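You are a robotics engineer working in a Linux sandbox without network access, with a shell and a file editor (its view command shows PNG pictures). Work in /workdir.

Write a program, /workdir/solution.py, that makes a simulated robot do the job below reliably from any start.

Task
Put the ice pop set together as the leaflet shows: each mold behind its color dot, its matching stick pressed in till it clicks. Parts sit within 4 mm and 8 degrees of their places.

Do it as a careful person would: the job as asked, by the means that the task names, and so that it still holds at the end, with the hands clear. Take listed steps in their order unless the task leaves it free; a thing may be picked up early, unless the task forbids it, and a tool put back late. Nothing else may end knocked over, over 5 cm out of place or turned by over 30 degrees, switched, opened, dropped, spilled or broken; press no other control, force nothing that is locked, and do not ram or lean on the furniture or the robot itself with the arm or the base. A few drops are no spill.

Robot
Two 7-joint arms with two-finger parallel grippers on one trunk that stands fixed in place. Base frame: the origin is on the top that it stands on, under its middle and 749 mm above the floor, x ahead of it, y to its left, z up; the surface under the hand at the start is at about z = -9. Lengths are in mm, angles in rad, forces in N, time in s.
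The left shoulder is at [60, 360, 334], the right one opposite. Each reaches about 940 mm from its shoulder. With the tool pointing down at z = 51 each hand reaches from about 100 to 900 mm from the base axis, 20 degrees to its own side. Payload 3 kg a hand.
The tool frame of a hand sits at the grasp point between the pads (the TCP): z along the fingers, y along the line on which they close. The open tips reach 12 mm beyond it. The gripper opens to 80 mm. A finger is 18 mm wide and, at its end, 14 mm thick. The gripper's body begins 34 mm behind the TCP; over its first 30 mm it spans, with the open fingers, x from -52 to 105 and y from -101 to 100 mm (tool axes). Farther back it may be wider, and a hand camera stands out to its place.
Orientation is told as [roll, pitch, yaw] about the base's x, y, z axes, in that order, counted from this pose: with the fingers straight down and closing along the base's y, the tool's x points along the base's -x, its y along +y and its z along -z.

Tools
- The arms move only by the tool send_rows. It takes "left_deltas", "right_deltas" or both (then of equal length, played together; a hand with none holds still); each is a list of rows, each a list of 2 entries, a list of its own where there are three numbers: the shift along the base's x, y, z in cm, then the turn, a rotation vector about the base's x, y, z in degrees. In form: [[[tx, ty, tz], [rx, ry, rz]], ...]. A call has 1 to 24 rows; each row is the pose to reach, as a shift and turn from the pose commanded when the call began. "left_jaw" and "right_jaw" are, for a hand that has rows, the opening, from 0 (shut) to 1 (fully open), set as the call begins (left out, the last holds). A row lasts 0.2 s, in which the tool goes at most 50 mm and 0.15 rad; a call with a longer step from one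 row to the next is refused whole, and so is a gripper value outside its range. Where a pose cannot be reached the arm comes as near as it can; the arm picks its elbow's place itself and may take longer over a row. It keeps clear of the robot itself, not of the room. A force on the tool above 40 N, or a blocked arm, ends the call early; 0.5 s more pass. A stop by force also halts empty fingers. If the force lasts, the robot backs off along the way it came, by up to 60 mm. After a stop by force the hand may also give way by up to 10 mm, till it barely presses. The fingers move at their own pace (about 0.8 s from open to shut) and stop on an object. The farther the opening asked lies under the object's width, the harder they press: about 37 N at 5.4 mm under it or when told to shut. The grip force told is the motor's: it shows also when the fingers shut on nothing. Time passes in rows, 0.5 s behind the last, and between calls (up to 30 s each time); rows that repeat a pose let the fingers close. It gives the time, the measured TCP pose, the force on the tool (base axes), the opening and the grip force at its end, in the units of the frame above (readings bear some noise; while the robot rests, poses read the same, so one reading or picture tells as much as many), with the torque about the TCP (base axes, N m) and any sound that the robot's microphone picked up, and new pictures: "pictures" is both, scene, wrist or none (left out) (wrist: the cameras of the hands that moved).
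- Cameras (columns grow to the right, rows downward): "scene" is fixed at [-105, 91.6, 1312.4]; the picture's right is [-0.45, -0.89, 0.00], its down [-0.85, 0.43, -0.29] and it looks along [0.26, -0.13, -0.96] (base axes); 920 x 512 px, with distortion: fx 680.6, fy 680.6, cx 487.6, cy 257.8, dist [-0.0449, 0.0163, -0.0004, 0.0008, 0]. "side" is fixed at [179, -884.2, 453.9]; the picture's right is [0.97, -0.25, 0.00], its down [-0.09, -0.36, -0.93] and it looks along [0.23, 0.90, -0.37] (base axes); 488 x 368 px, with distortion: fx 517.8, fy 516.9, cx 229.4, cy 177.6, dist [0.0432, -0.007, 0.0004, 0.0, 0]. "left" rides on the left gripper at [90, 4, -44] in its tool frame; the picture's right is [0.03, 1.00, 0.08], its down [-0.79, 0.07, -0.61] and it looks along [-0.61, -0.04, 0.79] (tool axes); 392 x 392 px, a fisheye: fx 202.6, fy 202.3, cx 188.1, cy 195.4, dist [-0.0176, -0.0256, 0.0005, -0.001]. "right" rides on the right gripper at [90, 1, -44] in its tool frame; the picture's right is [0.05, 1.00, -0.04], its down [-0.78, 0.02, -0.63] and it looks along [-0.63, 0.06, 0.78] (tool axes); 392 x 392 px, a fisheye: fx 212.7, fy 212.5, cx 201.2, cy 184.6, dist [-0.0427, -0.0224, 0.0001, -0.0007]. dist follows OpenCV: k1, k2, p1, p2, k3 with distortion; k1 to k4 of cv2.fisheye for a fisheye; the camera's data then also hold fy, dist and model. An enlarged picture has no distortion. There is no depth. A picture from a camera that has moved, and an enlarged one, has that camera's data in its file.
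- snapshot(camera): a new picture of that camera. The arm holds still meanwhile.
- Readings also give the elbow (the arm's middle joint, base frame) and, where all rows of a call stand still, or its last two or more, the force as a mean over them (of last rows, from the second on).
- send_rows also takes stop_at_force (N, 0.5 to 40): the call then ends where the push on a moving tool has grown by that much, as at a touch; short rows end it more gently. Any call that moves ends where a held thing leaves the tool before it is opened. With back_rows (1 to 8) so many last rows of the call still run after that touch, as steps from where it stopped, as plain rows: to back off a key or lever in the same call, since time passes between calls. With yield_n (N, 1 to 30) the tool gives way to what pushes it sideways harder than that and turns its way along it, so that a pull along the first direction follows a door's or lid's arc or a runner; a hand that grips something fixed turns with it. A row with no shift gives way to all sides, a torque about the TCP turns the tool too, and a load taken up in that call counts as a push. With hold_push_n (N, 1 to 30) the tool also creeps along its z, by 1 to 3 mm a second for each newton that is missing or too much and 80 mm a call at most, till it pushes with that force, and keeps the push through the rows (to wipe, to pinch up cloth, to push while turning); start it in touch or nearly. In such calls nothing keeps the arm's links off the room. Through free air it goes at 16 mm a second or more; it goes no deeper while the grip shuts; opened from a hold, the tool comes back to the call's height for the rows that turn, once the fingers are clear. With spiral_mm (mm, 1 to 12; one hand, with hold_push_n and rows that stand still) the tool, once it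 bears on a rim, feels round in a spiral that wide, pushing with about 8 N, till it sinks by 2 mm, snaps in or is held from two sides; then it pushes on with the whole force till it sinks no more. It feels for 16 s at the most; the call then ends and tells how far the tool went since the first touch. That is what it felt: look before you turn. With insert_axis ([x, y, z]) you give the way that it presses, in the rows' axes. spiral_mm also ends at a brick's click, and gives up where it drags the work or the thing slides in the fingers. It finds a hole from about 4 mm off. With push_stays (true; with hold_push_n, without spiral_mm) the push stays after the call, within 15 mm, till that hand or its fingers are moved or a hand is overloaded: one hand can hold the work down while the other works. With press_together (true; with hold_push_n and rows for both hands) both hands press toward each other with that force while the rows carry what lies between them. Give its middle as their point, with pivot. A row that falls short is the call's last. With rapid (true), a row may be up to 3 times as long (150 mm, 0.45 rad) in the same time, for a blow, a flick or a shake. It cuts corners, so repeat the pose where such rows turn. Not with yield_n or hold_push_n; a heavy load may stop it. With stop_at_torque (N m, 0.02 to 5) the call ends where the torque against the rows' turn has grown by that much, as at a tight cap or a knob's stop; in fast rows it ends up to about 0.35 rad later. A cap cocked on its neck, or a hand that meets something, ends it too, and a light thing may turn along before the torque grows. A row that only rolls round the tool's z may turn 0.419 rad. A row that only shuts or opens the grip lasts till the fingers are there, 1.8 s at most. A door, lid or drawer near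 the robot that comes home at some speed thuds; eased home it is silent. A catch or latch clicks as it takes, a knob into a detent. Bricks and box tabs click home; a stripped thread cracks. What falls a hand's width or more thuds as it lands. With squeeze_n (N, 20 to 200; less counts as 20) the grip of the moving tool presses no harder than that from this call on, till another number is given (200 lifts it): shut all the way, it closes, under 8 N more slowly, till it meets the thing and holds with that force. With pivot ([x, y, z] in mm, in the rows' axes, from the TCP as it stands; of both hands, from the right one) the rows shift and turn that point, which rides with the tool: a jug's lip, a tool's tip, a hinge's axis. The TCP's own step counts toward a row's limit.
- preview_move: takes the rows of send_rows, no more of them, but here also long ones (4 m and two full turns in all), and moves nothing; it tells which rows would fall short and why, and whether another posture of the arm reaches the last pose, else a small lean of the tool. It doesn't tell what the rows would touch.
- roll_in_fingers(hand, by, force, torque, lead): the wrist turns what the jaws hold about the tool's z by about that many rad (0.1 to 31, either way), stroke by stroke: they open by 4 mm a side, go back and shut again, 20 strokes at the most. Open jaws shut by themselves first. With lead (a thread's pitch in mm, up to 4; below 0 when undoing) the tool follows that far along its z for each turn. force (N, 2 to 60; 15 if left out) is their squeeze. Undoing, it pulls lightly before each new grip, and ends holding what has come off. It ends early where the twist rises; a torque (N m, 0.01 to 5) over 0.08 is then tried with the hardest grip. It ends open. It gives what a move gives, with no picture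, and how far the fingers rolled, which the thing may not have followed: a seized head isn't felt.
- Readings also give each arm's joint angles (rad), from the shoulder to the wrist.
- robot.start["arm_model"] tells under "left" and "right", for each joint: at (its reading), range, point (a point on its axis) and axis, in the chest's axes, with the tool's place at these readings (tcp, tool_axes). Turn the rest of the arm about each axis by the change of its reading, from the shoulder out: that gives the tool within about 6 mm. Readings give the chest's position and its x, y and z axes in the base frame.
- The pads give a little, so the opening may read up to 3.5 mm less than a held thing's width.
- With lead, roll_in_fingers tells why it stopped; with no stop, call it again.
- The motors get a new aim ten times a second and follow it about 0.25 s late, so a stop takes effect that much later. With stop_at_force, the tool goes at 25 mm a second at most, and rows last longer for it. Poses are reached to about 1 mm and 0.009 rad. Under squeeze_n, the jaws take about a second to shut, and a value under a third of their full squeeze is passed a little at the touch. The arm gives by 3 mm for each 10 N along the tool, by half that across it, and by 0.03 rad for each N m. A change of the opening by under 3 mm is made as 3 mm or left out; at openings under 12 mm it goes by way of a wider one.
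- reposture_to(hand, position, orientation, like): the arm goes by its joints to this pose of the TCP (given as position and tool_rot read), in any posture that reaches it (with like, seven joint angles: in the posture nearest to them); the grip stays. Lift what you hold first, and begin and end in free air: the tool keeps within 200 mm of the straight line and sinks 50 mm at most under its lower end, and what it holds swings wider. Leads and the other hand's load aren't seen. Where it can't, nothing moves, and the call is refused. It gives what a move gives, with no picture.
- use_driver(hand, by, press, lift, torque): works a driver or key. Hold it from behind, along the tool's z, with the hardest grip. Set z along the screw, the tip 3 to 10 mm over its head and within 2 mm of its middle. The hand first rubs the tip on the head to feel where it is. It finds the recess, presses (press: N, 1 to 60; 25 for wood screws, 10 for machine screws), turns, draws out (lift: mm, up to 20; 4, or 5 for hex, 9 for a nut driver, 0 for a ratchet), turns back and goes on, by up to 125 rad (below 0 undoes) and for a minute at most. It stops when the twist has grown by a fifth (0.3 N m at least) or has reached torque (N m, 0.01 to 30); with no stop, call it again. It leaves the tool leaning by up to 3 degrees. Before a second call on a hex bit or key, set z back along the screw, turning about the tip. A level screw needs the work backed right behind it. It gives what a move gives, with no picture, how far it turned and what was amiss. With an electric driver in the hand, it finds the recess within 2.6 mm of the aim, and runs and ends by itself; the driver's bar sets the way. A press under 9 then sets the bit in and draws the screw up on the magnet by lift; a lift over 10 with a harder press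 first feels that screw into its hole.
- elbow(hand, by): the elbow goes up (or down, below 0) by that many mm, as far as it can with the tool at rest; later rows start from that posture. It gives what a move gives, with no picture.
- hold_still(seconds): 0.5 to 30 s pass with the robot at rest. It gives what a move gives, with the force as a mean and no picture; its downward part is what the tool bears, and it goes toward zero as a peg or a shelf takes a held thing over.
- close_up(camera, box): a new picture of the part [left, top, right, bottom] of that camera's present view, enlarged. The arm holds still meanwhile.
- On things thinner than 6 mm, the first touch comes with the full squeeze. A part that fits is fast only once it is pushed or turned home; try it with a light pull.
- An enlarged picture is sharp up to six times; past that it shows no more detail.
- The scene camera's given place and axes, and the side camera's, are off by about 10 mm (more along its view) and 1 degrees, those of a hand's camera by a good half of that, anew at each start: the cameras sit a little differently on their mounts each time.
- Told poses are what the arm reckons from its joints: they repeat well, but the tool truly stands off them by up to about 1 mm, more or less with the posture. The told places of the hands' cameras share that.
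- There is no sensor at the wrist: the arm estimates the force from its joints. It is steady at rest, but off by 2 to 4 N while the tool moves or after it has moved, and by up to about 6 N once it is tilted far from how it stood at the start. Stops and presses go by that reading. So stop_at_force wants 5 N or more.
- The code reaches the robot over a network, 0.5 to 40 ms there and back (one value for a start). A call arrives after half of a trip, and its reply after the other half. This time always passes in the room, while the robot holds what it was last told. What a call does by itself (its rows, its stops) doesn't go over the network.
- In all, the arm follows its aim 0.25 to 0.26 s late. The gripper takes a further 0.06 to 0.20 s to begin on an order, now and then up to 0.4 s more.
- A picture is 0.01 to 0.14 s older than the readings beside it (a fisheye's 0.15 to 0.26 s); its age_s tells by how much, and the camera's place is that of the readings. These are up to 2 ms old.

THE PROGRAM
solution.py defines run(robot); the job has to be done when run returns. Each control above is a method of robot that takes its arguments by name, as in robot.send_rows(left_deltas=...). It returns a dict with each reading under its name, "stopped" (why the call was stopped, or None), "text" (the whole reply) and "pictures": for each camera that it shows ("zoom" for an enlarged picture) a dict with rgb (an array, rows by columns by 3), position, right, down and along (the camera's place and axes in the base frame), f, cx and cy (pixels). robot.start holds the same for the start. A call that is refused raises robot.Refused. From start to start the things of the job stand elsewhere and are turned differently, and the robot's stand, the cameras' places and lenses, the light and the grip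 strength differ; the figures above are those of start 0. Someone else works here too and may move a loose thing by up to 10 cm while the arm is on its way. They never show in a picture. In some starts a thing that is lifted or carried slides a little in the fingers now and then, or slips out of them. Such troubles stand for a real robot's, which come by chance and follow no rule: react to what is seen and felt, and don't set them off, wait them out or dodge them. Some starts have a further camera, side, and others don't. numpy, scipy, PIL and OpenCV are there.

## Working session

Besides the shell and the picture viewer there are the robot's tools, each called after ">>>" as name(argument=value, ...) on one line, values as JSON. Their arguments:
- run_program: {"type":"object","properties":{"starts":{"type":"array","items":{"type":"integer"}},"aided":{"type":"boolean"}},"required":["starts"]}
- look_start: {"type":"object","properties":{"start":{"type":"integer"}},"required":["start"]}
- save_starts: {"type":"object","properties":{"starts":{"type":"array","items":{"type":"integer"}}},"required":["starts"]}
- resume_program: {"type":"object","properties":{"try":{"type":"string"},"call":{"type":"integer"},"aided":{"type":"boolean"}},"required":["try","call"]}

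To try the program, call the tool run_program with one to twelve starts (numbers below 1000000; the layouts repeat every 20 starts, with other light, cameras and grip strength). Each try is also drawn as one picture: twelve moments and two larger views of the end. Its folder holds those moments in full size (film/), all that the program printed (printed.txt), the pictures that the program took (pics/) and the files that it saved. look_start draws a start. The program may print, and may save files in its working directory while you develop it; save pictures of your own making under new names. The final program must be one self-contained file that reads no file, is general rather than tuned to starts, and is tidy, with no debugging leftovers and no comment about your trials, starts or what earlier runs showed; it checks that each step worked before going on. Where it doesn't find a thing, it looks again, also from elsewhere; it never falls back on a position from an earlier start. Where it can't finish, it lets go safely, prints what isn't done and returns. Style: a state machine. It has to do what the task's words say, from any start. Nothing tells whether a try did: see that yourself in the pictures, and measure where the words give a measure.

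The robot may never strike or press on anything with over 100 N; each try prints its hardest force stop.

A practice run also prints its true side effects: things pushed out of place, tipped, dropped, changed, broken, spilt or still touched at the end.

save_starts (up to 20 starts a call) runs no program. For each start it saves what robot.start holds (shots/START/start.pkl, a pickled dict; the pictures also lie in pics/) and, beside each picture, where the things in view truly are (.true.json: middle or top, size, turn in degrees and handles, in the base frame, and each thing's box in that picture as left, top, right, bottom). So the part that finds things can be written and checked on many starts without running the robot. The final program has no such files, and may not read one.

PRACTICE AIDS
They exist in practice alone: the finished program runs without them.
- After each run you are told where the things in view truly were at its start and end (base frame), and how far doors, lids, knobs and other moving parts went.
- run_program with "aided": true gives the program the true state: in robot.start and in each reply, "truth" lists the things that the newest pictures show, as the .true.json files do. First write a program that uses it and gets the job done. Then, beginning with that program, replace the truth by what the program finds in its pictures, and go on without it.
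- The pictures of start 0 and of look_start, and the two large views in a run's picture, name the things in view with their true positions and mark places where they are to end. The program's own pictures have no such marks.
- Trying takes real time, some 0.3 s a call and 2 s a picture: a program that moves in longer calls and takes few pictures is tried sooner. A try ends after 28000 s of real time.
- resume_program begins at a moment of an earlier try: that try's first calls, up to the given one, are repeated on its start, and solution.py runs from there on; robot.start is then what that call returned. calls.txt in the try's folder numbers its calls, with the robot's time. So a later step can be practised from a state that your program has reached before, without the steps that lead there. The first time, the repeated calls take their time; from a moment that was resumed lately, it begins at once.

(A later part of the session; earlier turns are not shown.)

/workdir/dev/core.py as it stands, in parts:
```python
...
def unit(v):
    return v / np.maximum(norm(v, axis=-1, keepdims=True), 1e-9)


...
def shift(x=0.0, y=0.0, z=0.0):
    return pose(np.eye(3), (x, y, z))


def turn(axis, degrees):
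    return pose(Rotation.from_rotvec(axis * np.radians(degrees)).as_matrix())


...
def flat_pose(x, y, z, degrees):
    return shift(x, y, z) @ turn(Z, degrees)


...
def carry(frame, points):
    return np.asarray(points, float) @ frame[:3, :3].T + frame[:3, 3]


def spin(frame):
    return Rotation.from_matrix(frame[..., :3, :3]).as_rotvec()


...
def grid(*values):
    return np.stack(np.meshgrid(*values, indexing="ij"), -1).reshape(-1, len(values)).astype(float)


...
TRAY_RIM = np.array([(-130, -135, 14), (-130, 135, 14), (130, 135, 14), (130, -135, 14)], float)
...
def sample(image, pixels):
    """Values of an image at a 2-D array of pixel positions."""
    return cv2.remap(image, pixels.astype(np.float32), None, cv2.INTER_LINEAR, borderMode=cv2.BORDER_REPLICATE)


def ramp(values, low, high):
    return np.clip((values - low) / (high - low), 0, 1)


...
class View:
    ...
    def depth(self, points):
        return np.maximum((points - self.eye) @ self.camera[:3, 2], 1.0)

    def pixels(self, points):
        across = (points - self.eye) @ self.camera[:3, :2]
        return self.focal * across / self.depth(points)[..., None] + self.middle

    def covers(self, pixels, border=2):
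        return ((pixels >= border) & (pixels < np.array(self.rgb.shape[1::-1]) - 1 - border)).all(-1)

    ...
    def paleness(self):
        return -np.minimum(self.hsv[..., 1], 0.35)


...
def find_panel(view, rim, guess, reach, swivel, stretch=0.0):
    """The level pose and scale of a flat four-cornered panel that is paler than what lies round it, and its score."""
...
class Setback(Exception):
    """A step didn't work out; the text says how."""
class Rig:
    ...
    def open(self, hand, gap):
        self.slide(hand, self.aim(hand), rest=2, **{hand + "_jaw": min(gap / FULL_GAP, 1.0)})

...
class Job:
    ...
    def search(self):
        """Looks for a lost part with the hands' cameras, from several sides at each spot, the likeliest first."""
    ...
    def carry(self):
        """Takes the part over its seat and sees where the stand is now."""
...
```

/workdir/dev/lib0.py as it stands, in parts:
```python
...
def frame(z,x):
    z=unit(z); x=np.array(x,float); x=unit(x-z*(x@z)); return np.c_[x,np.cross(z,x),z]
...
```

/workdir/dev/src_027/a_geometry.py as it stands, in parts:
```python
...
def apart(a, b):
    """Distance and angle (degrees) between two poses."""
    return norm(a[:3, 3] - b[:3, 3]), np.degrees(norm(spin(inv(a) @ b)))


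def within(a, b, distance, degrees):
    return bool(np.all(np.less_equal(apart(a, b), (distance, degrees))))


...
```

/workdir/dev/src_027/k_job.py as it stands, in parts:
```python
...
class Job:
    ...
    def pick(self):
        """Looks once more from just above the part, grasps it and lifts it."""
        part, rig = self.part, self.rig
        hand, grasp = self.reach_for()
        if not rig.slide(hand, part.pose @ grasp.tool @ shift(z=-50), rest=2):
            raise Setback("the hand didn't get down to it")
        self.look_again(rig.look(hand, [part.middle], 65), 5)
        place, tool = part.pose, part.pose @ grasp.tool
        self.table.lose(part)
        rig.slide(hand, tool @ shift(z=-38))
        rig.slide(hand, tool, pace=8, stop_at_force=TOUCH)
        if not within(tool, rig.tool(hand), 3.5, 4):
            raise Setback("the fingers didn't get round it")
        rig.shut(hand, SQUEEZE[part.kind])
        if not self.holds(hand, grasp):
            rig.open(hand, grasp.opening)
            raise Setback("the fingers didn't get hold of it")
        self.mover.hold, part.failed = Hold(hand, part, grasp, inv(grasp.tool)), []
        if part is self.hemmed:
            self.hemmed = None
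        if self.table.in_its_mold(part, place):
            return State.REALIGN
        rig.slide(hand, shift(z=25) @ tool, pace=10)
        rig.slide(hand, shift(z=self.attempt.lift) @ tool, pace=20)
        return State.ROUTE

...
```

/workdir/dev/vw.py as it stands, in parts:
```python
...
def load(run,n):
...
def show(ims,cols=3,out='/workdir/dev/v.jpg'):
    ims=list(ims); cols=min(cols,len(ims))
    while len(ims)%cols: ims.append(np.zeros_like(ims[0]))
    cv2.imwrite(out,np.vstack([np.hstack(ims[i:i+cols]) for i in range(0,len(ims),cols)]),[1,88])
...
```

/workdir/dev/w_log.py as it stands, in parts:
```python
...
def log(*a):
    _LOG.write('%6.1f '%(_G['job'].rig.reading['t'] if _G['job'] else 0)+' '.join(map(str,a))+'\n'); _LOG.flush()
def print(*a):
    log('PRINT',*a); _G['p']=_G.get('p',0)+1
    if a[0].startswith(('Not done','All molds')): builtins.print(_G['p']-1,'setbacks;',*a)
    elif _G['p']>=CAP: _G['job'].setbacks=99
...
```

```bash
cd /workdir/dev; cat src/j_eyes.py | sed -n '/def find_tray/,$p'; grep -n "def find_panel" -A48 src/*.py | cut -d- -f3- ; cat > t108.py <<'E'
import pickle,glob,sys
from core import *
np.set_printoptions(precision=1,suppress=True)
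for f in sorted(glob.glob('/workdir/runs/029_start108/s/*CHOOSE.pkl'),key=lambda f:int(f.split('/')[-1].split('_')[0])):
    d=pickle.load(open(f,'rb')); t=d['table']; F=t['tray_frame']
    print(f.split('/')[-1], t['scale'], None if F is None else (F[:3,3], np.degrees(spin(F)[2]), t['tray'][-1][3,:3]))
E
python t108.py
```

```text
    def find_tray(self, view):
        """Finds the tray near where it was or, the first time, round the molds."""
        table = self.table
        molds = [part.middle for part in table.parts if part.kind == "mold" and part.pose is not None]
        if molds:
            guess = shift(*np.median(molds, 0)[:2], table.level) if table.tray_frame is None else table.tray_frame
            score, frame, scale = find_panel(view, TRAY_RIM, guess, 130, 45, 0.2)
            if score > 0.5:
                table.note_tray(frame, scale)

    def refit_stand(self, views):
        """Corrects the stand's pose by the outline of its top plate.  Tells whether that was found."""
        table = self.table
        screens, base = joined([table.part_boxes(), table.board()]), put(table.stand, scaled(STAND_BASE, table.scale))
        sights = [Sight(view, view.paleness(), screens, base) for view in views]
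        place, support = fit(table.plate, table.stand, sights, table.stand, (8, 8, 0.1, 1e-3, 1e-3, 0.1), 10)
        if support > 0.6:
            table.note_stand(place)
        return support > 0.6

    def find_stand(self, view):
        """Finds the stand, which may have been moved: by its dots, by its outline, or as a pale panel nearby."""
        table = self.table
        seen = sight_stand(view, table.stand[:3, 3], 250, self.hues[view.name])
        if seen:
            table.note_stand(lay_over(DOTS[seen.slots], seen.places)[0])
            return True
        if self.refit_stand([view]):
            return True
        score, place, _ = find_panel(view, STAND_RIM * table.scale, table.stand, 130, 80)
        if score > 0.5:
            table.note_stand(place)
        return score > 0.5


src/f_parts.py:178:def find_panel(view, rim, guess, reach, swivel, stretch=0.0):
    """The level pose and scale of a flat four-cornered panel that is paler than what lies round it, and its score."""
    sides = np.roll(rim, -1, 0) - rim
    spots = (rim + np.linspace(0.08, 0.92, 14)[:, None, None] * sides).reshape(-1, 3)
    outward = np.tile(unit(np.roll(sides, 1, 0)), (14, 1))
    radius = norm(sides, axis=1).max() / 2
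    image = view.paleness()
    best = (-np.inf, guess, 1.0)
    spans = reach, np.radians(swivel) * radius, stretch * radius
    for pitch in (12, 5, 2):
        _, start, size = best
        shifts, turns, growths = (pitch * np.arange(-(span // pitch), span // pitch + 1) for span in spans)
        shifts = grid(shifts, shifts, [0])
        blurred = cv2.GaussianBlur(image, (0, 0), pitch / 4 * view.focal / view.depth(start[:3, 3]))
        for arc, growth in itertools.product(turns, growths):
            frame, scale = start @ turn(Z, np.degrees(arc / radius)), size + growth / radius
            inner, outer = (view.pixels(carry(frame, spots * scale + way * outward) + shifts[:, None])
                            for way in (-pitch, pitch))
            steps = np.clip((sample(blurred, inner) - sample(blurred, outer)) / 0.15, -1, 1)
            scores = (steps * view.covers(outer)).mean(1)
            if scores.max() > best[0]:
                best = scores.max(), shift(*shifts[scores.argmax()]) @ frame, scale
        spans = [min(span, 1.3 * pitch) for span in spans]
        best = (best[0] if pitch == 2 else -np.inf), *best[1:]
    return best


45_CHOOSE.pkl 1.02729815282565 None
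93_CHOOSE.pkl 1.02729815282565 None
141_CHOOSE.pkl 1.02729815282565 None
190_CHOOSE.pkl 1.02729815282565 None
239_CHOOSE.pkl 1.02729815282565 None
262_CHOOSE.pkl 1.02729815282565 None
290_CHOOSE.pkl 1.02729815282565 None
345_CHOOSE.pkl 1.02729815282565 None
365_CHOOSE.pkl 1.02729815282565 None
393_CHOOSE.pkl 1.02729815282565 None
417_CHOOSE.pkl 1.02729815282565 None
445_CHOOSE.pkl 1.02729815282565 None
469_CHOOSE.pkl 1.02729815282565 None
497_CHOOSE.pkl 1.02729815282565 None
521_CHOOSE.pkl 1.02729815282565 None
549_CHOOSE.pkl 1.02729815282565 None
```

```bash
cd /workdir/dev; cat src/d_view.py; cat > t108.py <<'E'
import pickle,glob,sys,re,os
from vw import *
np.set_printoptions(precision=1,suppress=True)
n=0;miss=[]
for r in sorted(glob.glob('/workdir/runs/0*')):
    fs=sorted(glob.glob(r+'/s/*CHOOSE.pkl'),key=lambda f:int(f.split('/')[-1].split('_')[0]))
    if not fs: continue
    try: d=pickle.load(open(fs[0],'rb'))
    except Exception as e: continue
    n+=1
    if d['table'].get('tray_frame') is None: miss.append(r.split('/')[-1])
print(n,miss)
E
python t108.py; grep -n "== SURVEY" -A4 ../runs/029_start108/log.txt | head -8; ls ../shots | wc -l; ls ../shots; df -h /workdir | tail -1; ls -d ../runs/*/v | wc -l
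```

```text
# ---------------------------------------------------------------- pictures

def told_camera(picture):
    return pose(np.column_stack([picture["right"], picture["down"], picture["along"]]), picture["position"])


def raw_pixels(lens, local):
    """Where points given in a camera's frame fall in its plain picture."""
    radius = np.maximum(norm(local[:, :2], axis=1), 1e-9)
    angle = np.minimum(np.arctan2(radius, local[:, 2]), 1.1)
    ideal = angle if lens.get("model") == "fisheye" else np.tan(angle)
    k1, k2 = lens.get("dist", (0, 0))[:2]
    bent = ideal * (1 + k1 * ideal ** 2 + k2 * ideal ** 4)
    return local[:, :2] * (lens["f"] * bent / radius)[:, None] + (lens["cx"], lens["cy"])


def sample(image, pixels):
    """Values of an image at a 2-D array of pixel positions."""
    return cv2.remap(image, pixels.astype(np.float32), None, cv2.INTER_LINEAR, borderMode=cv2.BORDER_REPLICATE)


def ramp(values, low, high):
    return np.clip((values - low) / (high - low), 0, 1)


def hue_gap(hue, other):
    return abs((hue - other + 180) % 360 - 180)


class View:
    """An enlarged picture with its camera's pose, and the bits of the robot that may be in the way."""

    def __init__(self, name, picture, camera, white, blinds):
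        self.rgb = (picture["rgb"] / white).astype(np.float32)
        self.hsv = cv2.cvtColor(cv2.GaussianBlur(self.rgb, (0, 0), 0.8), cv2.COLOR_RGB2HSV)
        self.focal, self.middle = picture["f"], np.array([picture["cx"], picture["cy"]])
        self.name, self.camera, self.blinds = name, camera, blinds

    @property
    def eye(self):
        return self.camera[:3, 3]

    def depth(self, points):
        return np.maximum((points - self.eye) @ self.camera[:3, 2], 1.0)

    def pixels(self, points):
        across = (points - self.eye) @ self.camera[:3, :2]
        return self.focal * across / self.depth(points)[..., None] + self.middle

    def covers(self, pixels, border=2):
        return ((pixels >= border) & (pixels < np.array(self.rgb.shape[1::-1]) - 1 - border)).all(-1)

    def tint(self, hue, leeway):
        """How strongly each pixel has this hue."""
        hues, saturation, value = np.moveaxis(self.hsv, 2, 0)
        return saturation * ramp(hue_gap(hues, hue), 2.2 * leeway, leeway) * ramp(value, 2, 12)

    def paleness(self):
        return -np.minimum(self.hsv[..., 1], 0.35)


53 ['022_start41', '029_start108']
4:  49.7 == SURVEY None call 39
5-  57.6   stand 12 True [] [325.6   2.4  44.7] 178.7 ('TRUE', [326.0, 2.0], 179.0)
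6-  57.6   spot yellow mold [13] 0.92 0.94 [427.2 195.6   9.3] ERR [-0.8  0.6 -0.7] tilt 86/86
7-  57.6   spot yellow mold [14] 0.51 0.62 None
8-  57.6   spot orange mold [13] 0.7 0.78 [421.3 332.7   9.3] ERR [-0.7  0.7 -0.7] tilt 86/86
--
194: 406.6 == SURVEY green mold call 255
195- 413.3   stand 66 True [1.0] [325.5   2.3  44.7] 178.7 ('TRUE', [326.0, 2.0], 179.0)
20
0
1
10
11
12
13
14
15
16
17
18
19
2
3
4
5
6
7
8
9
/dev/vda        252G   12G   70G  15% /
90
```

```bash
cd /workdir/dev; ls ../shots/8 ../shots/8/pics; python - <<'E'
import json,glob
for k in range(20):
    tr=None;st=None
    for f in glob.glob(f'/workdir/shots/{k}/**/*.true.json',recursive=True):
        d=json.load(open(f))
        for t in (d if isinstance(d,list) else d.get('things',[])):
            if 'tray' in t['name']: tr=t
            if 'stand' in t['name']: st=t
    print(k,tr and (tr['centre'],tr['size'],tr['yaw']),st and (st['centre'],st['yaw']))
E
python vw.py 029_start108 13 67 63 64 raw; grep -n "== SURVEY" -A2 ../runs/022_start41/log.txt | head -4
```

```text
../shots/8:
pics
start.pkl

../shots/8/pics:
000_left.json
000_left.png
000_left.true.json
000_right.json
000_right.png
000_right.true.json
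000_scene.json
000_scene.png
000_scene.true.json
000_side.json
000_side.png
000_side.true.json
0 ([303.0, 191.0, -2.0], [270.0, 260.0, 13.0], -75.0) ([311.0, -37.0, 16.0], -168.0)
1 ([304.0, 321.0, -1.0], [270.0, 260.0, 13.0], -95.0) ([262.0, 22.0, 17.0], -159.0)
2 ([406.0, 255.0, -1.0], [257.0, 248.0, 13.0], -102.0) ([278.0, -6.0, 16.0], 93.0)
3 None ([271.0, -104.0, 19.0], 2.0)
4 ([333.0, 302.0, 2.0], [263.0, 253.0, 14.0], -90.0) ([291.0, -2.0, 20.0], 4.0)
5 ([359.0, 364.0, 4.0], [255.0, 246.0, 13.0], -88.0) ([364.0, 92.0, 20.0], -74.0)
6 ([372.0, 274.0, 5.0], [270.0, 260.0, 15.0], -89.0) ([320.0, 14.0, 22.0], 29.0)
7 ([290.0, 284.0, 5.0], [282.0, 272.0, 13.0], -87.0) ([237.0, 27.0, 23.0], 23.0)
8 ([370.0, 268.0, 1.0], [256.0, 247.0, 14.0], -94.0) ([326.0, 3.0, 19.0], 179.0)
9 ([293.0, 239.0, 1.0], [250.0, 241.0, 13.0], -94.0) ([216.0, -36.0, 19.0], -157.0)
10 ([412.0, 268.0, -2.0], [279.0, 268.0, 14.0], -104.0) ([380.0, -5.0, 17.0], 168.0)
11 ([328.0, 203.0, -3.0], [285.0, 274.0, 13.0], -84.0) ([362.0, -120.0, 14.0], 6.0)
12 None ([361.0, -81.0, 21.0], -75.0)
13 ([320.0, 169.0, 4.0], [289.0, 278.0, 14.0], -80.0) ([316.0, -154.0, 23.0], 35.0)
14 ([317.0, 313.0, -2.0], [259.0, 250.0, 15.0], -82.0) ([297.0, 24.0, 14.0], 13.0)
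15 ([348.0, 206.0, 2.0], [279.0, 268.0, 14.0], -93.0) ([278.0, -99.0, 18.0], 151.0)
16 ([383.0, 261.0, 4.0], [285.0, 275.0, 13.0], -103.0) ([256.0, -39.0, 21.0], -163.0)
17 ([311.0, 252.0, 1.0], [288.0, 277.0, 14.0], -77.0) ([399.0, -50.0, 19.0], 179.0)
18 ([370.0, 224.0, 6.0], [252.0, 243.0, 14.0], -92.0) ([310.0, -93.0, 22.0], 6.0)
19 ([326.0, 250.0, 4.0], [284.0, 273.0, 14.0], -88.0) ([402.0, -37.0, 23.0], 92.0)
3:  48.1 == SURVEY None call 37
4-  53.5   stand 12 True [] [262.   21.9  41.4] -158.5 ('TRUE', [262.0, 22.0], -159.0)
5-  53.5   spot yellow mold [13] 0.86 0.8 [370.1 410.2   8. ] ERR [0.1 0.2 0. ] tilt 86/86
--
```

View /workdir/dev/v.jpg

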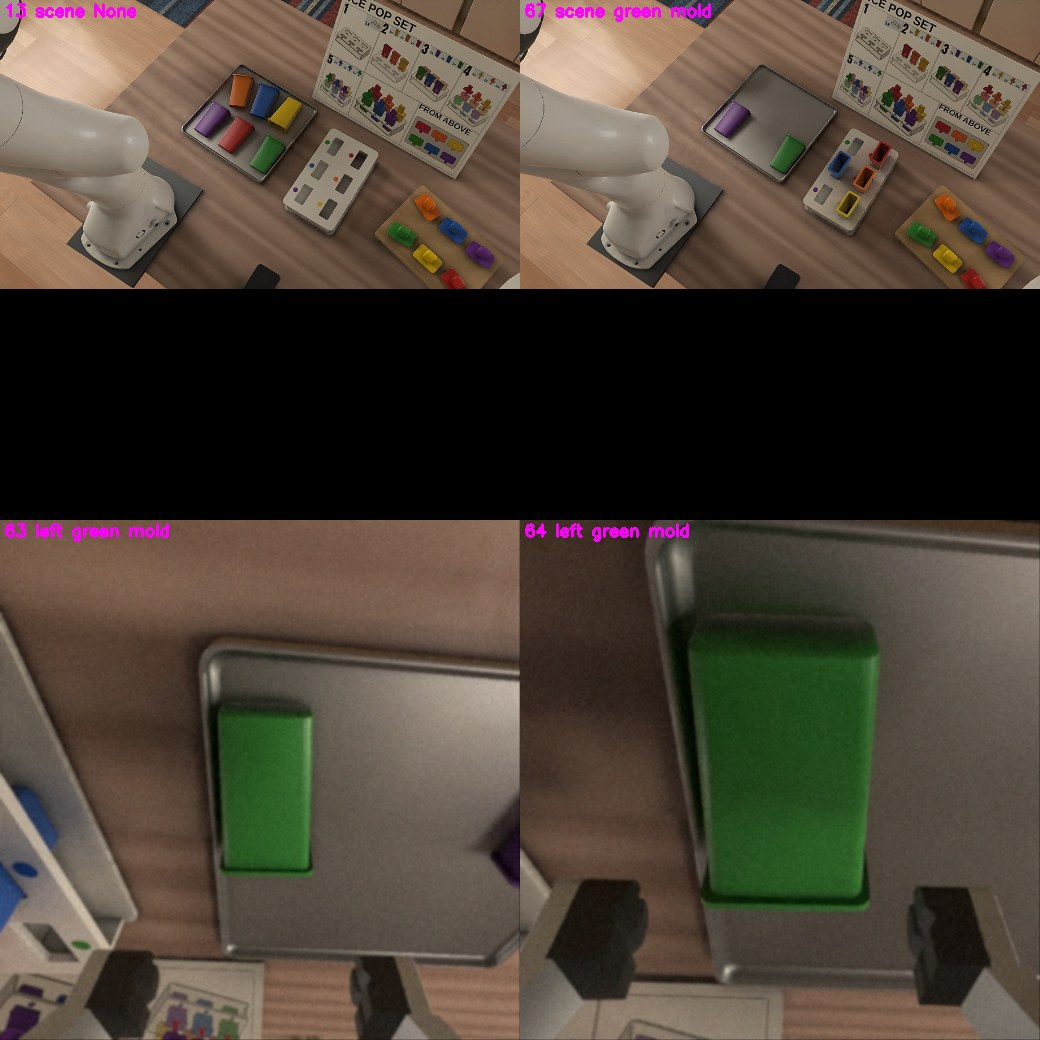

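```bash
cd /workdir/dev; cat > tray.py <<'E'
import pickle,glob,sys,re,os,json
from vw import *
np.set_printoptions(precision=1,suppress=True)
TR={}
for k in range(20):
    for f in glob.glob(f'/workdir/shots/{k}/**/*.true.json',recursive=True):
        d=json.load(open(f))
        for t in (d if isinstance(d,list) else d.get('things',[])):
            if 'tray' in t['name']: TR[k]=(t['centre'],t['size'][0]/270,t['yaw'])
TR[3]=([295,178,1],np.nan,-90)
def cases():
    for r in sorted(glob.glob('/workdir/runs/0*')):
        if not os.path.exists(r+'/log.txt') or not os.path.exists(r+'/v'): continue
        run=r.split('/')[-1]; k=int(run.split('start')[1].split('_')[0])%20
        L=open(r+'/log.txt').read().split('\n'); ns=[]
        for i,l in enumerate(L):
            if '== SURVEY' in l:
                for l2 in L[i+1:i+6]:
                    m=re.search(r' stand (\d+) True',l2)
                    if m: ns.append(int(m[1])+1); break
        for j,n in enumerate(ns[:2]):
            try:
                v,tb,e=load(run,n); _,tb2,_=load(run,ns[0]+2)
            except Exception as ex: continue
            if v.name!='scene': continue
            molds=[p.middle for p in tb2.parts[:6] if p.pose is not None]
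            if molds: yield run,n,k,v,tb,shift(*np.median(molds,0)[:2],tb.level)
def err(k,frame,scale):
    if k not in TR: return np.full(4,np.nan)
    c,s,yaw=TR[k]
    return np.array([*(frame[:2,3]-c[:2]),(np.degrees(spin(frame)[2])-yaw+45)%90-45,(scale-s)*135])
if __name__=='__main__':
    for run,n,k,v,tb,guess in cases():
        sc,fr,s=find_panel(v,TRAY_RIM,guess,130,45,0.2); e=err(k,fr,s)
        print(run,n,'%.2f'%sc,e,'<<<' if sc<0.5 or np.nanmax(np.r_[abs(e),0])>4 else '',flush=True)
E
time python tray.py > tray0.txt; wc -l tray0.txt; sort -k3,3n tray0.txt | head -24; grep '<<<' tray0.txt | wc -l; grep '<<<' tray0.txt
```

```text
Still running in the background as job /tmp/bash_jobs.1000/1e9188cc4710 (pid 11019).
```

```bash
cd /workdir/dev; wc -l tray0.txt; sort -k3,3n tray0.txt | head -14;  grep '<<<' tray0.txt
```

```text
86 tray0.txt
022_start41 19 0.37 [ 77.9 -41.6  -2.6 -32. ] <<<
022_start41 13 0.38 [ 71.9 -45.6  -2.6 -38. ] <<<
016_start24 13 0.64 [ 1.  -0.7 -0.8 -0.5] 
015_start24 13 0.65 [-0.2 -0.1 -0.8 -0.5] 
015_start21 13 0.70 [-0.8  0.7 -0.5  0. ] 
016_start21 13 0.70 [-0.5  0.8 -0.5  0. ] 
020_start44 13 0.70 [ 0.3 -1.5 -0.8 -1.5] 
021_start44 13 0.72 [0.1 1.9 0.  0.5] 
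022_start44 13 0.72 [0.2 2.7 0.  0.5] 
022_start47 13 0.77 [-1.6 -0.6  0.8  1. ] 
015_start29 13 0.78 [-5.3 -4.5 -0.2 -4. ] <<<
020_start44 31 0.78 [ 0.3 -2.5 -1.3 -1.5] 
011_start1 13 0.79 [ 1.1  4.4 -0.1  3. ] <<<
022_start47 19 0.79 [-0.6 -0.6 -0.   1. ] 
011_start0 13 0.90 [-0.6 -4.2  0.3 -2. ] <<<
011_start1 13 0.79 [ 1.1  4.4 -0.1  3. ] <<<
011_start1 19 0.80 [ 1.1  4.4 -0.1  3. ] <<<
015_start29 13 0.78 [-5.3 -4.5 -0.2 -4. ] <<<
016_start29 13 0.81 [-5.1 -5.2 -0.2 -4. ] <<<
017_start31 13 0.85 [-5.1 -5.5  0.4 -3.5] <<<
020_start48 13 0.88 [-4.5 -4.7 -0.2 -4. ] <<<
022_start41 13 0.38 [ 71.9 -45.6  -2.6 -38. ] <<<
022_start41 19 0.37 [ 77.9 -41.6  -2.6 -32. ] <<<
```

```bash
cd /workdir/dev; cat > t108.py <<'E'
from tray import *
ims=[]
for run,n,k in (('022_start41',13,1),('029_start108',13,8),('016_start24',13,4)):
    v,tb,e=load(run,n); c,s,yaw=TR[k]
    px=v.pixels(np.array(c,float)).astype(int); r=int(230*v.focal/v.depth(np.array(c,float)))
    crop=lambda im:cv2.resize(im[max(px[1]-r,0):px[1]+r,max(px[0]-r,0):px[0]+r],(400,400),interpolation=cv2.INTER_AREA)
    g=lambda a:cv2.cvtColor(np.clip(a,0,255).astype('u1'),cv2.COLOR_GRAY2BGR)
    ims+=[crop(np.clip(v.rgb[...,::-1]*1.3,0,255).astype('u1')),crop(g(v.hsv[...,1]*400)),crop(cv2.applyColorMap(np.clip(((v.hsv[...,0]+10)%360)*4,0,255).astype('u1'),cv2.COLORMAP_JET))]
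    F=flat_pose(*c[:2],tb.level,yaw+90)
    for m in (0.85,0.95,1.05,1.15):
        rim=TRAY_RIM*s*m; sp=(rim+np.linspace(.1,.9,9)[:,None,None]*(np.roll(rim,-1,0)-rim))
        print(run,m,v.d['white'].round(2).tolist(),np.median(sample(v.hsv,v.pixels(carry(F,sp))),0).round(2).tolist())
show(ims)
E
python t108.py | sed 's/\(\.[0-9][0-9]\)[0-9]*/\1/g'
```

```text
022_start41 0.85 [1.11, 1.04, 0.83] [[259.19, 0.05, 98.52], [233.57, 0.10, 118.69], [219.61, 0.05, 60.52], [295.23, 0.05, 65.25]]
022_start41 0.95 [1.11, 1.04, 0.83] [[244.47, 0.05, 104.79], [49.75, 0.34, 45.79], [97.36, 0.34, 41.04], [261.63, 0.03, 70.01]]
022_start41 1.05 [1.11, 1.04, 0.83] [[228.58, 0.15, 74.55], [352.47, 0.18, 110.83], [8.28, 0.27, 73.68], [13.01, 0.36, 36.15]]
022_start41 1.15 [1.11, 1.04, 0.83] [[224.88, 0.10, 102.11], [247.02, 0.18, 119.61], [7.01, 0.27, 81.23], [7.92, 0.25, 67.37]]
029_start108 0.85 [1.12, 1.0, 0.87] [[215.66, 0.07, 117.77], [224.63, 0.10, 92.70], [166.5, 0.30, 78.30], [43.65, 0.20, 65.06]]
029_start108 0.95 [1.12, 1.0, 0.87] [[213.36, 0.09, 142.86], [17.65, 0.28, 46.15], [47.40, 0.33, 33.75], [44.50, 0.21, 52.66]]
029_start108 1.05 [1.12, 1.0, 0.87] [[14.89, 0.12, 75.73], [16.70, 0.17, 104.12], [20.95, 0.23, 81.72], [27.62, 0.40, 26.59]]
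029_start108 1.15 [1.12, 1.0, 0.87] [[16.39, 0.14, 110.23], [17.04, 0.17, 108.93], [21.65, 0.23, 95.27], [22.77, 0.25, 56.25]]
016_start24 0.85 [1.08, 1.0, 0.92] [[58.61, 0.15, 96.30], [34.81, 0.17, 116.83], [31.48, 0.23, 87.58], [33.04, 0.18, 79.41]]
016_start24 0.95 [1.08, 1.0, 0.92] [[57.22, 0.10, 90.66], [48.63, 0.43, 56.70], [42.95, 0.30, 50.43], [34.40, 0.10, 87.11]]
016_start24 1.05 [1.08, 1.0, 0.92] [[41.20, 0.55, 103.09], [40.45, 0.56, 147.91], [41.61, 0.62, 107.94], [41.04, 0.64, 58.91]]
016_start24 1.15 [1.08, 1.0, 0.92] [[41.81, 0.56, 140.91], [40.81, 0.57, 158.25], [41.54, 0.62, 119.31], [40.72, 0.63, 93.94]]
```

View /workdir/dev/v.jpg

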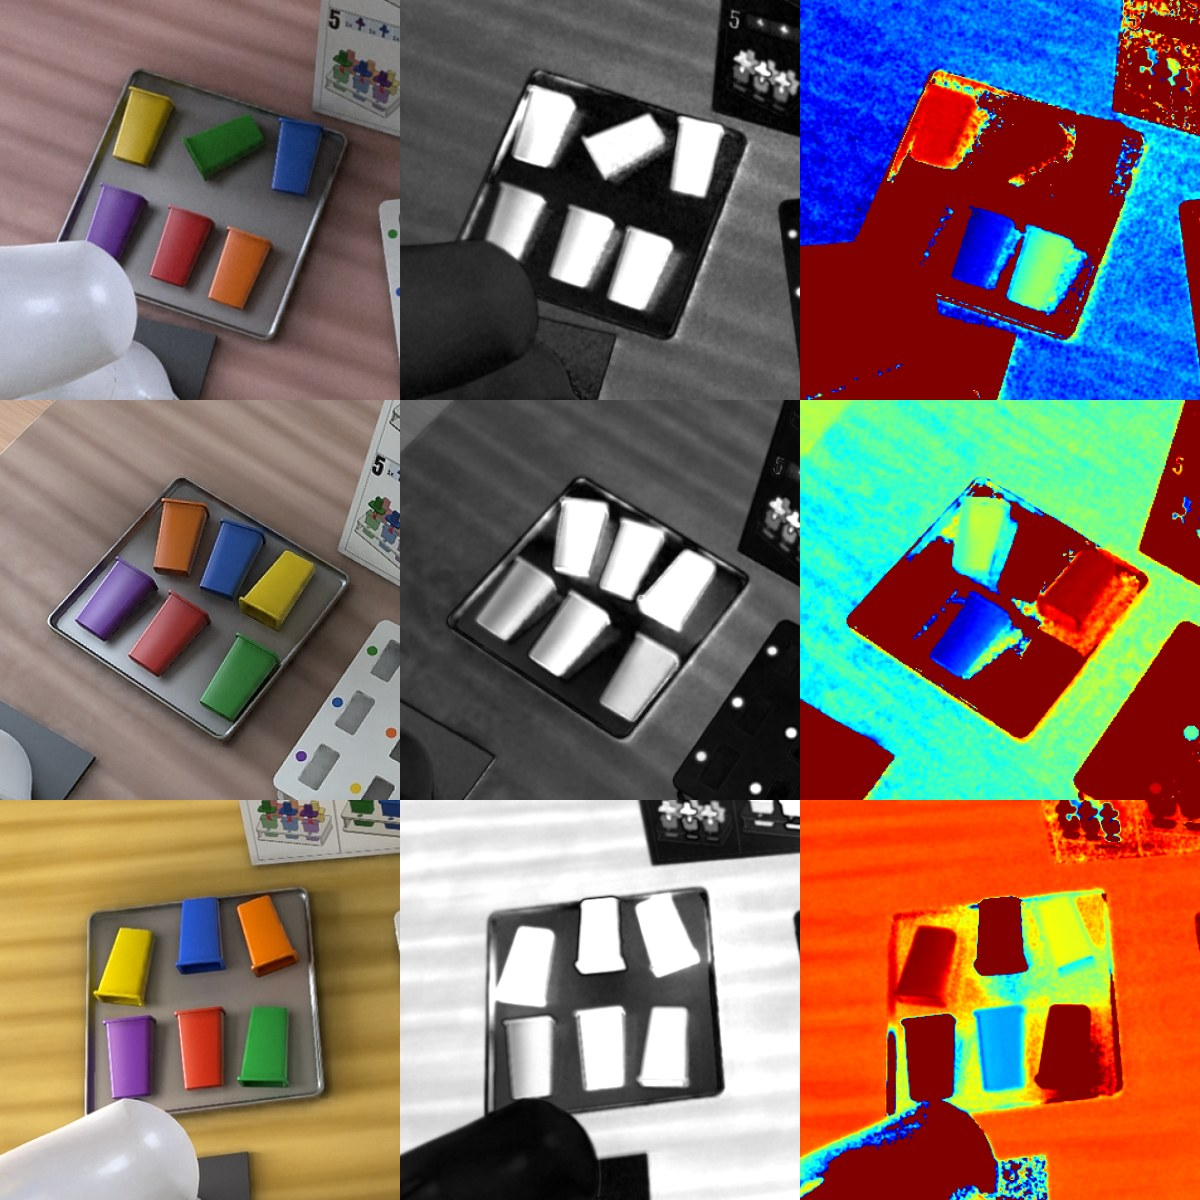

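```bash
kill -- -$(cat /tmp/bash_jobs.1000/1e9188cc4710/pid) 2>/dev/null; cd /workdir/dev; cat > tray_mk.py <<'E'
import core
core.mold_grasps=core.stick_grasps=lambda s:[]
from tray import *
out=[];seen=set()
for run,n,k,v,tb,guess in cases():
    key=(run.split('start')[1],n)
    if key in seen: continue
    seen.add(key); out.append((run,n,k,guess))
pickle.dump(out,open('tray_cases.pkl','wb')); print(len(out))
E
time python tray_mk.py
cat > tray_ev.py <<'E'
import core
core.mold_grasps=core.stick_grasps=lambda s:[]
from tray import *
def fp(view, image, stepf, rim, guess, reach, swivel, stretch=0.0):
    sides = np.roll(rim, -1, 0) - rim
    spots = (rim + np.linspace(0.08, 0.92, 14)[:, None, None] * sides).reshape(-1, 3)
    outward = np.tile(unit(np.roll(sides, 1, 0)), (14, 1))
    radius = norm(sides, axis=1).max() / 2
    best = (-np.inf, guess, 1.0)
    spans = reach, np.radians(swivel) * radius, stretch * radius
    for pitch in (12, 5, 2):
        _, start, size = best
        shifts, turns, growths = (pitch * np.arange(-(span // pitch), span // pitch + 1) for span in spans)
        shifts = grid(shifts, shifts, [0])
        blurred = cv2.GaussianBlur(image, (0, 0), pitch / 4 * view.focal / view.depth(start[:3, 3]))
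        for arc, growth in itertools.product(turns, growths):
            frame, scale = start @ turn(Z, np.degrees(arc / radius)), size + growth / radius
            inner, outer = (view.pixels(carry(frame, spots * scale + way * outward) + shifts[:, None])
                            for way in (-pitch, pitch))
            steps = stepf(sample(blurred, inner) - sample(blurred, outer))
            scores = (steps * view.covers(outer)).mean(1)
            if scores.max() > best[0]:
                best = scores.max(), shift(*shifts[scores.argmax()]) @ frame, scale
        spans = [min(span, 1.3 * pitch) for span in spans]
        best = (best[0] if pitch == 2 else -np.inf), *best[1:]
    return best
def strange(v,lo=.2,hi=.7):
    a=np.radians(v.hsv[...,0]); c=v.hsv[...,1:2]*np.dstack([np.cos(a),np.sin(a)])
    us=np.median(c[v.hsv[...,1]>0.12],0)
    return ramp(norm(c-us,axis=2)/norm(us),lo,hi).astype(np.float32)
V={'old':lambda v:(v.paleness(),lambda d:np.clip(d/.15,-1,1)),
   'soft':lambda v:(v.paleness(),lambda d:np.maximum(np.tanh(d/.08),-.3)),
   'strange':lambda v:(strange(v),lambda d:np.tanh(d/.5)),
}
if __name__=='__main__':
  C=pickle.load(open('tray_cases.pkl','rb'))
  for name in sys.argv[1:]:
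    R=[]
    for run,n,k,guess in C:
        v,_,_=load(run,n); sc,fr,s=fp(v,*V[name](v),TRAY_RIM,guess,130,45,0.2); R.append((sc,run,n,err(k,fr,s)))
    E=np.array([r[3] for r in R]); m=np.nanmax(np.c_[abs(E),np.zeros(len(E))],1)
    print(name,'n',len(R),'bad>6',(m>6).sum(),'>3',(m>3).sum(),'median',np.nanmedian(abs(E),0),'bias',np.nanmedian(E,0))
    for r in sorted(R,key=lambda r:r[0])[:7]: print('  low %.2f'%r[0],*r[1:])
    for i in np.argsort(-m)[:5]: print('  err %.2f'%R[i][0],*R[i][1:])
E
export OMP_NUM_THREADS=1; (python tray_ev.py old soft > e1.txt &  python tray_ev.py strange > e2.txt; wait); cat e1.txt e2.txt
```

```text
124
old n 124 bad>6 6 >3 14 median [0.7 1.1 0.2 0.5] bias [-0.5 -0.1 -0.1  0. ]
  low 0.37 022_start41 19 [ 77.9 -41.6  -2.6 -32. ]
  low 0.38 022_start41 13 [ 71.9 -45.6  -2.6 -38. ]
  low 0.40 029_start108 13 [107.2 -13.9   1.   -7. ]
  low 0.59 023_start67 13 [ 33.1 -30.1   1.2 -32. ]
  low 0.65 015_start24 13 [-0.2 -0.1 -0.8 -0.5]
  low 0.67 025_start81 13 [-0.6 -0.1  0.3  0. ]
  low 0.67 025_start81 29 [-0.6 -0.1  0.3  0. ]
  err 0.40 029_start108 13 [107.2 -13.9   1.   -7. ]
  err 0.37 022_start41 19 [ 77.9 -41.6  -2.6 -32. ]
  err 0.38 022_start41 13 [ 71.9 -45.6  -2.6 -38. ]
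  err 0.59 023_start67 13 [ 33.1 -30.1   1.2 -32. ]
  err 0.77 023_start65 13 [-4.7 -7.3  0.1 -4.5]
soft n 124 bad>6 4 >3 10 median [0.6 0.9 0.2 0.5] bias [-0.3  0.1 -0.1  0. ]
  low 0.59 023_start67 13 [ 33.1 -30.1   1.2 -32. ]
  low 0.69 025_start81 29 [-0.6 -0.1  0.3  0. ]
  low 0.70 025_start81 13 [-0.6  0.9 -0.1  0. ]
  low 0.71 015_start21 13 [-0.8 -1.3  0.3  0. ]
  low 0.71 015_start24 13 [-0.2 -0.1 -0.8 -0.5]
  low 0.73 022_start41 19 [-0.1  0.4 -0.1  0. ]
  low 0.76 022_start41 13 [-0.1  0.4 -0.1  0. ]
  err 0.59 023_start67 13 [ 33.1 -30.1   1.2 -32. ]
  err 0.84 023_start65 13 [-4.7 -7.3 -0.7 -5.5]
  err 0.84 023_start65 19 [-4.7 -7.3 -0.7 -5.5]
  err 0.79 023_start67 91 [-0.9 -7.1  0.8 -1. ]
  err 0.88 017_start31 13 [-5.1 -5.5  0.4 -3.5]
strange n 124 bad>6 2 >3 11 median [0.8 0.9 0.2 0.5] bias [-0.6  0.3 -0.1  0. ]
  low 0.55 023_start67 91 [ -0.9 -18.1  -0.   -1. ]
  low 0.61 025_start81 13 [-0.6  0.9 -0.1  0. ]
  low 0.64 025_start81 29 [-2.6  0.9 -0.1  0. ]
  low 0.65 023_start67 13 [-0.9 -0.1  0.8 -1. ]
  low 0.67 015_start21 13 [-0.8  0.7 -0.5  0. ]
  low 0.67 017_start36 13 [ -1.1 -10.7   0.7  -4.5]
  low 0.68 022_start41 19 [-3.1  1.4 -0.1  0. ]
  err 0.55 023_start67 91 [ -0.9 -18.1  -0.   -1. ]
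  err 0.67 017_start36 13 [ -1.1 -10.7   0.7  -4.5]
  err 0.80 011_start1 13 [ 1.1  4.4 -0.1  2. ]
  err 0.80 011_start1 19 [ 1.1  4.4 -0.1  2. ]
  err 0.83 011_start0 13 [-0.6 -4.2 -0.6 -2. ]
real	0m4.610s
user	0m4.514s
sys	0m0.331s
```

```bash
cd /workdir/dev; sed -i 's/guess,130,45,0.2)/guess,130,45,0.1)/' tray_ev.py; python - <<'E'
s=open('tray_ev.py').read()
s=s.replace("}\nif __name__","""   'both':lambda v:(np.dstack([v.paleness()/.08,strange(v)/.5]),lambda d:np.maximum(np.tanh(d),-.3).mean(-1)),
   'soft0':lambda v:(v.paleness(),lambda d:np.maximum(np.tanh(d/.08),0)),
   'soft5':lambda v:(-np.minimum(v.hsv[...,1],.5),lambda d:np.maximum(np.tanh(d/.1),-.3)),
}\nif __name__""")
open('tray_ev.py','w').write(s)
E
export OMP_NUM_THREADS=1; (python tray_ev.py soft soft0 > e1.txt &  python tray_ev.py both soft5 > e2.txt; wait); cat e1.txt e2.txt; python vw.py 023_start67 13 91 raw
```

```text
soft n 124 bad>6 1 >3 7 median [0.6 0.9 0.2 0.5] bias [-0.3  0.1 -0.1  0. ]
  low 0.69 025_start81 29 [-0.6 -0.1  0.3  0. ]
  low 0.70 025_start81 13 [-0.6  0.9 -0.1  0. ]
  low 0.71 015_start21 13 [-0.8 -1.3  0.3  0. ]
  low 0.71 015_start24 13 [-0.2 -0.1 -0.8 -0.5]
  low 0.73 022_start41 19 [-0.1  0.4 -0.1  0. ]
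  low 0.74 023_start67 13 [-0.9 -1.1  1.2 -1. ]
  low 0.76 022_start41 13 [-0.1  0.4 -0.1  0. ]
  err 0.79 023_start67 91 [-0.9 -7.1  0.8 -1. ]
  err 0.88 017_start31 13 [-5.1 -5.5  0.4 -3.5]
  err 0.83 015_start29 13 [-5.3 -4.5 -0.2 -4. ]
  err 0.83 011_start1 19 [ 1.1  4.4 -0.1  3. ]
  err 0.83 011_start1 13 [ 1.1  4.4 -0.1  3. ]
soft0 n 124 bad>6 1 >3 9 median [0.7 0.9 0.2 0.5] bias [-0.4  0.1 -0.1  0. ]
  low 0.72 025_start81 13 [-0.6  0.9 -0.1  0. ]
  low 0.72 015_start24 13 [-0.2 -0.1 -0.8 -0.5]
  low 0.72 025_start81 29 [-0.6  0.9 -0.1  0. ]
  low 0.73 015_start21 13 [-0.8 -1.3  0.3  0. ]
  low 0.74 022_start41 19 [-0.1  0.4 -0.1  0. ]
  low 0.75 023_start67 13 [-0.9 -1.1  1.2 -1. ]
  low 0.77 022_start41 13 [-0.1  0.4 -0.1  0. ]
  err 0.80 023_start67 91 [-0.9 -7.1  0.8 -1. ]
  err 0.86 022_start43 13 [-5.2 -5.7  0.   nan]
  err 0.88 017_start31 13 [-5.1 -5.5  0.4 -3.5]
  err 0.83 015_start29 13 [-5.3 -4.5 -0.2 -4. ]
  err 0.84 011_start1 13 [ 1.1  4.4 -0.1  3. ]
both n 124 bad>6 1 >3 7 median [0.7 1.1 0.2 0.5] bias [-0.6  0.3 -0.1  0. ]
  low 0.63 025_start81 13 [-0.6  1.9 -0.5  0. ]
  low 0.64 025_start81 29 [-0.6  1.9 -0.1  0. ]
  low 0.65 023_start67 13 [-1.9 -0.1  0.8 -1. ]
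  low 0.68 023_start67 91 [-0.9 -6.1  0.8 -1. ]
  low 0.69 015_start21 13 [-0.8  0.7 -0.5  0. ]
  low 0.71 022_start47 13 [-0.6 -0.6  0.8 -1. ]
  low 0.72 022_start41 19 [-1.1  0.4 -0.1  0. ]
  err 0.68 023_start67 91 [-0.9 -6.1  0.8 -1. ]
  err 0.79 011_start1 19 [-0.9  4.4 -0.1  3. ]
  err 0.79 011_start1 13 [-0.9  4.4 -0.1  3. ]
  err 0.87 011_start0 44 [-0.6 -4.2 -0.6 -2. ]
  err 0.86 011_start0 13 [-0.6 -4.2 -0.6 -2. ]
soft5 n 124 bad>6 4 >3 13 median [0.7 0.9 0.2 0.5] bias [-0.3 -0.2 -0.1  0.5]
  low 0.43 029_start108 13 [113.2 -11.9   1.   -3. ]
  low 0.67 025_start81 29 [-0.6 -0.1  0.3  0. ]
  low 0.67 022_start41 19 [-0.1  0.4 -0.1  0. ]
  low 0.68 025_start81 13 [-0.6  0.9 -0.1  0. ]
  low 0.70 022_start41 13 [-0.1  0.4 -0.1  0. ]
  low 0.71 023_start67 13 [-0.9 -1.1  1.2 -1. ]
  low 0.72 015_start21 13 [ 0.2 -0.3 -0.1  0. ]
  err 0.43 029_start108 13 [113.2 -11.9   1.   -3. ]
  err 0.82 023_start65 19 [-4.7 -7.3  0.1 -4.5]
  err 0.82 023_start65 13 [-4.7 -7.3  0.1 -4.5]
  err 0.78 023_start67 91 [-0.9 -7.1  0.8 -1. ]
  err 0.86 022_start43 13 [-5.2 -5.7  0.   nan]
```

View /workdir/dev/v.jpg

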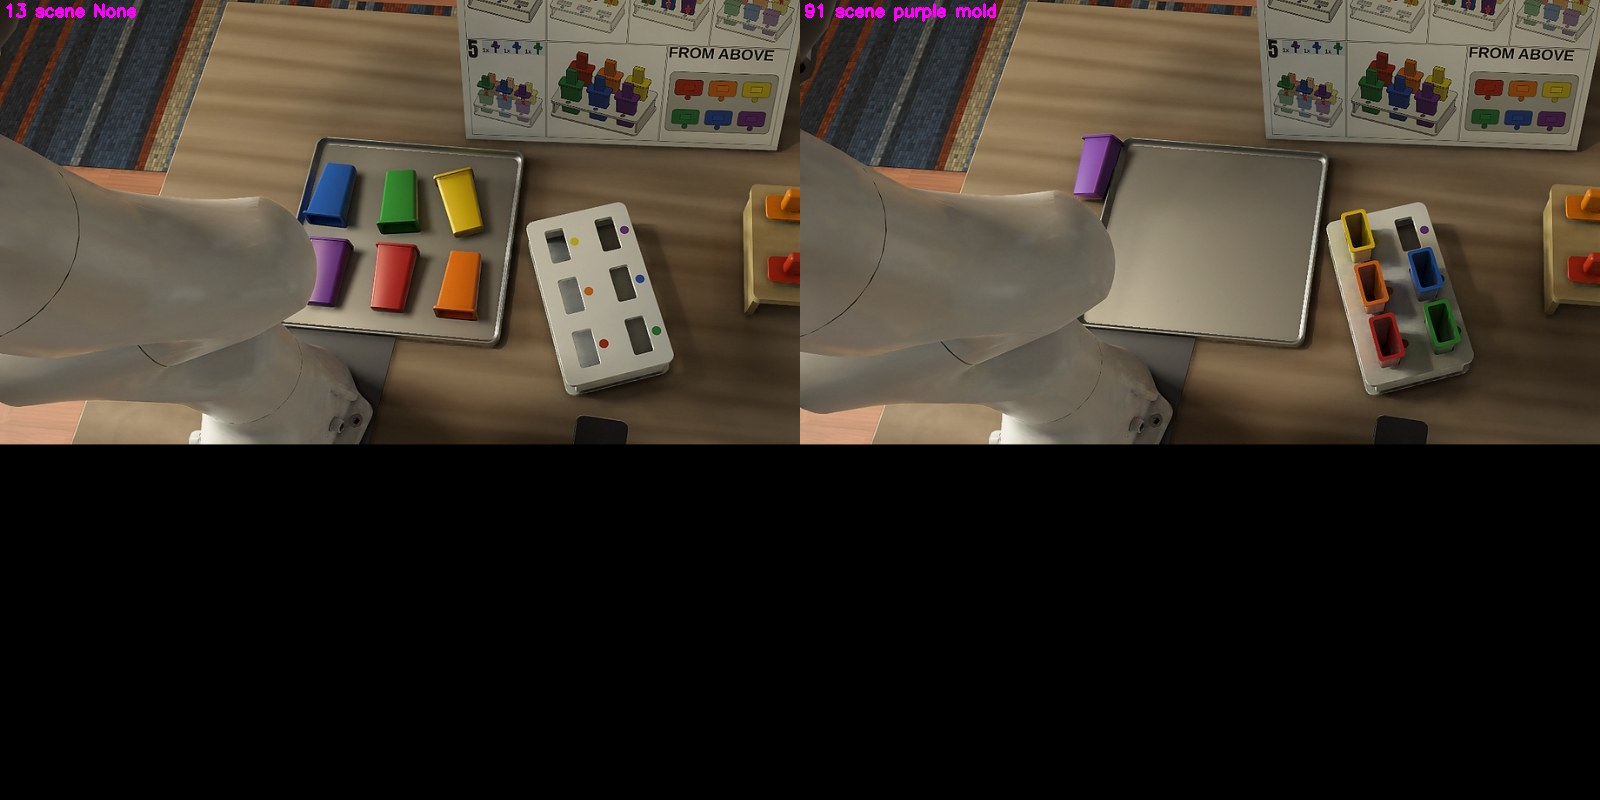

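```bash
cd /workdir/dev; cat sub.py; python - <<'E'
def sub(f,a,b):
    s=open('src/'+f).read(); assert s.count(a)==1,(f,a,s.count(a)); open('src/'+f,'w').write(s.replace(a,b))
sub('f_parts.py',"np.clip((sample(blurred, inner) - sample(blurred, outer)) / 0.15, -1, 1)","np.maximum(np.tanh((sample(blurred, inner) - sample(blurred, outer)) / 0.08), -0.3)")
sub('j_eyes.py',"""            score, frame, scale = find_panel(view, TRAY_RIM, guess, 130, 45, 0.2)
""","""            finds = (find_panel(view, TRAY_RIM, guess, reach, 45, 0.1) for reach in (50, 130))
            score, frame, scale = max(finds, key=lambda found: found[0])
""")
sub('k_job.py',"""        if not within(tool, rig.tool(hand), 3.5, 4):
            raise Setback("the fingers didn't get round it")
""","""        # Fingers that have met the tray's rim may be deep enough for a shallower grasp.
        grasp = min((other for other in part.grasps if other.opening == grasp.opening),
                    key=lambda other: sum(apart(place @ other.tool, rig.tool(hand))))
        tool = place @ grasp.tool
        if not within(tool, rig.tool(hand), 3.5, 4):
            raise Setback("the fingers didn't get round it")
""")
E
grep -n "def apart" -A9 src/a_geometry.py
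```

```text
def sub(f,a,b):
    f='/workdir/dev/src/'+f if '/' not in f else f
    s=open(f).read(); assert s.count(a)==1,(f,s.count(a),a); open(f,'w').write(s.replace(a,b))
def between(f,a,b,new):
    f='/workdir/dev/src/'+f if '/' not in f else f
    s=open(f).read(); i=s.index(a); j=s.index(b,i+1) if b else len(s); open(f,'w').write(s[:i]+new+s[j:])
70:def apart(a, b):
71-    """Distance and angle (degrees) between two poses."""
72-    return norm(a[:3, 3] - b[:3, 3]), np.degrees(norm(spin(inv(a) @ b)))
73-
74-
75-def within(a, b, distance, degrees):
76-    return bool(np.all(np.less_equal(apart(a, b), (distance, degrees))))
77-
78-
79-def grid(*values):
```

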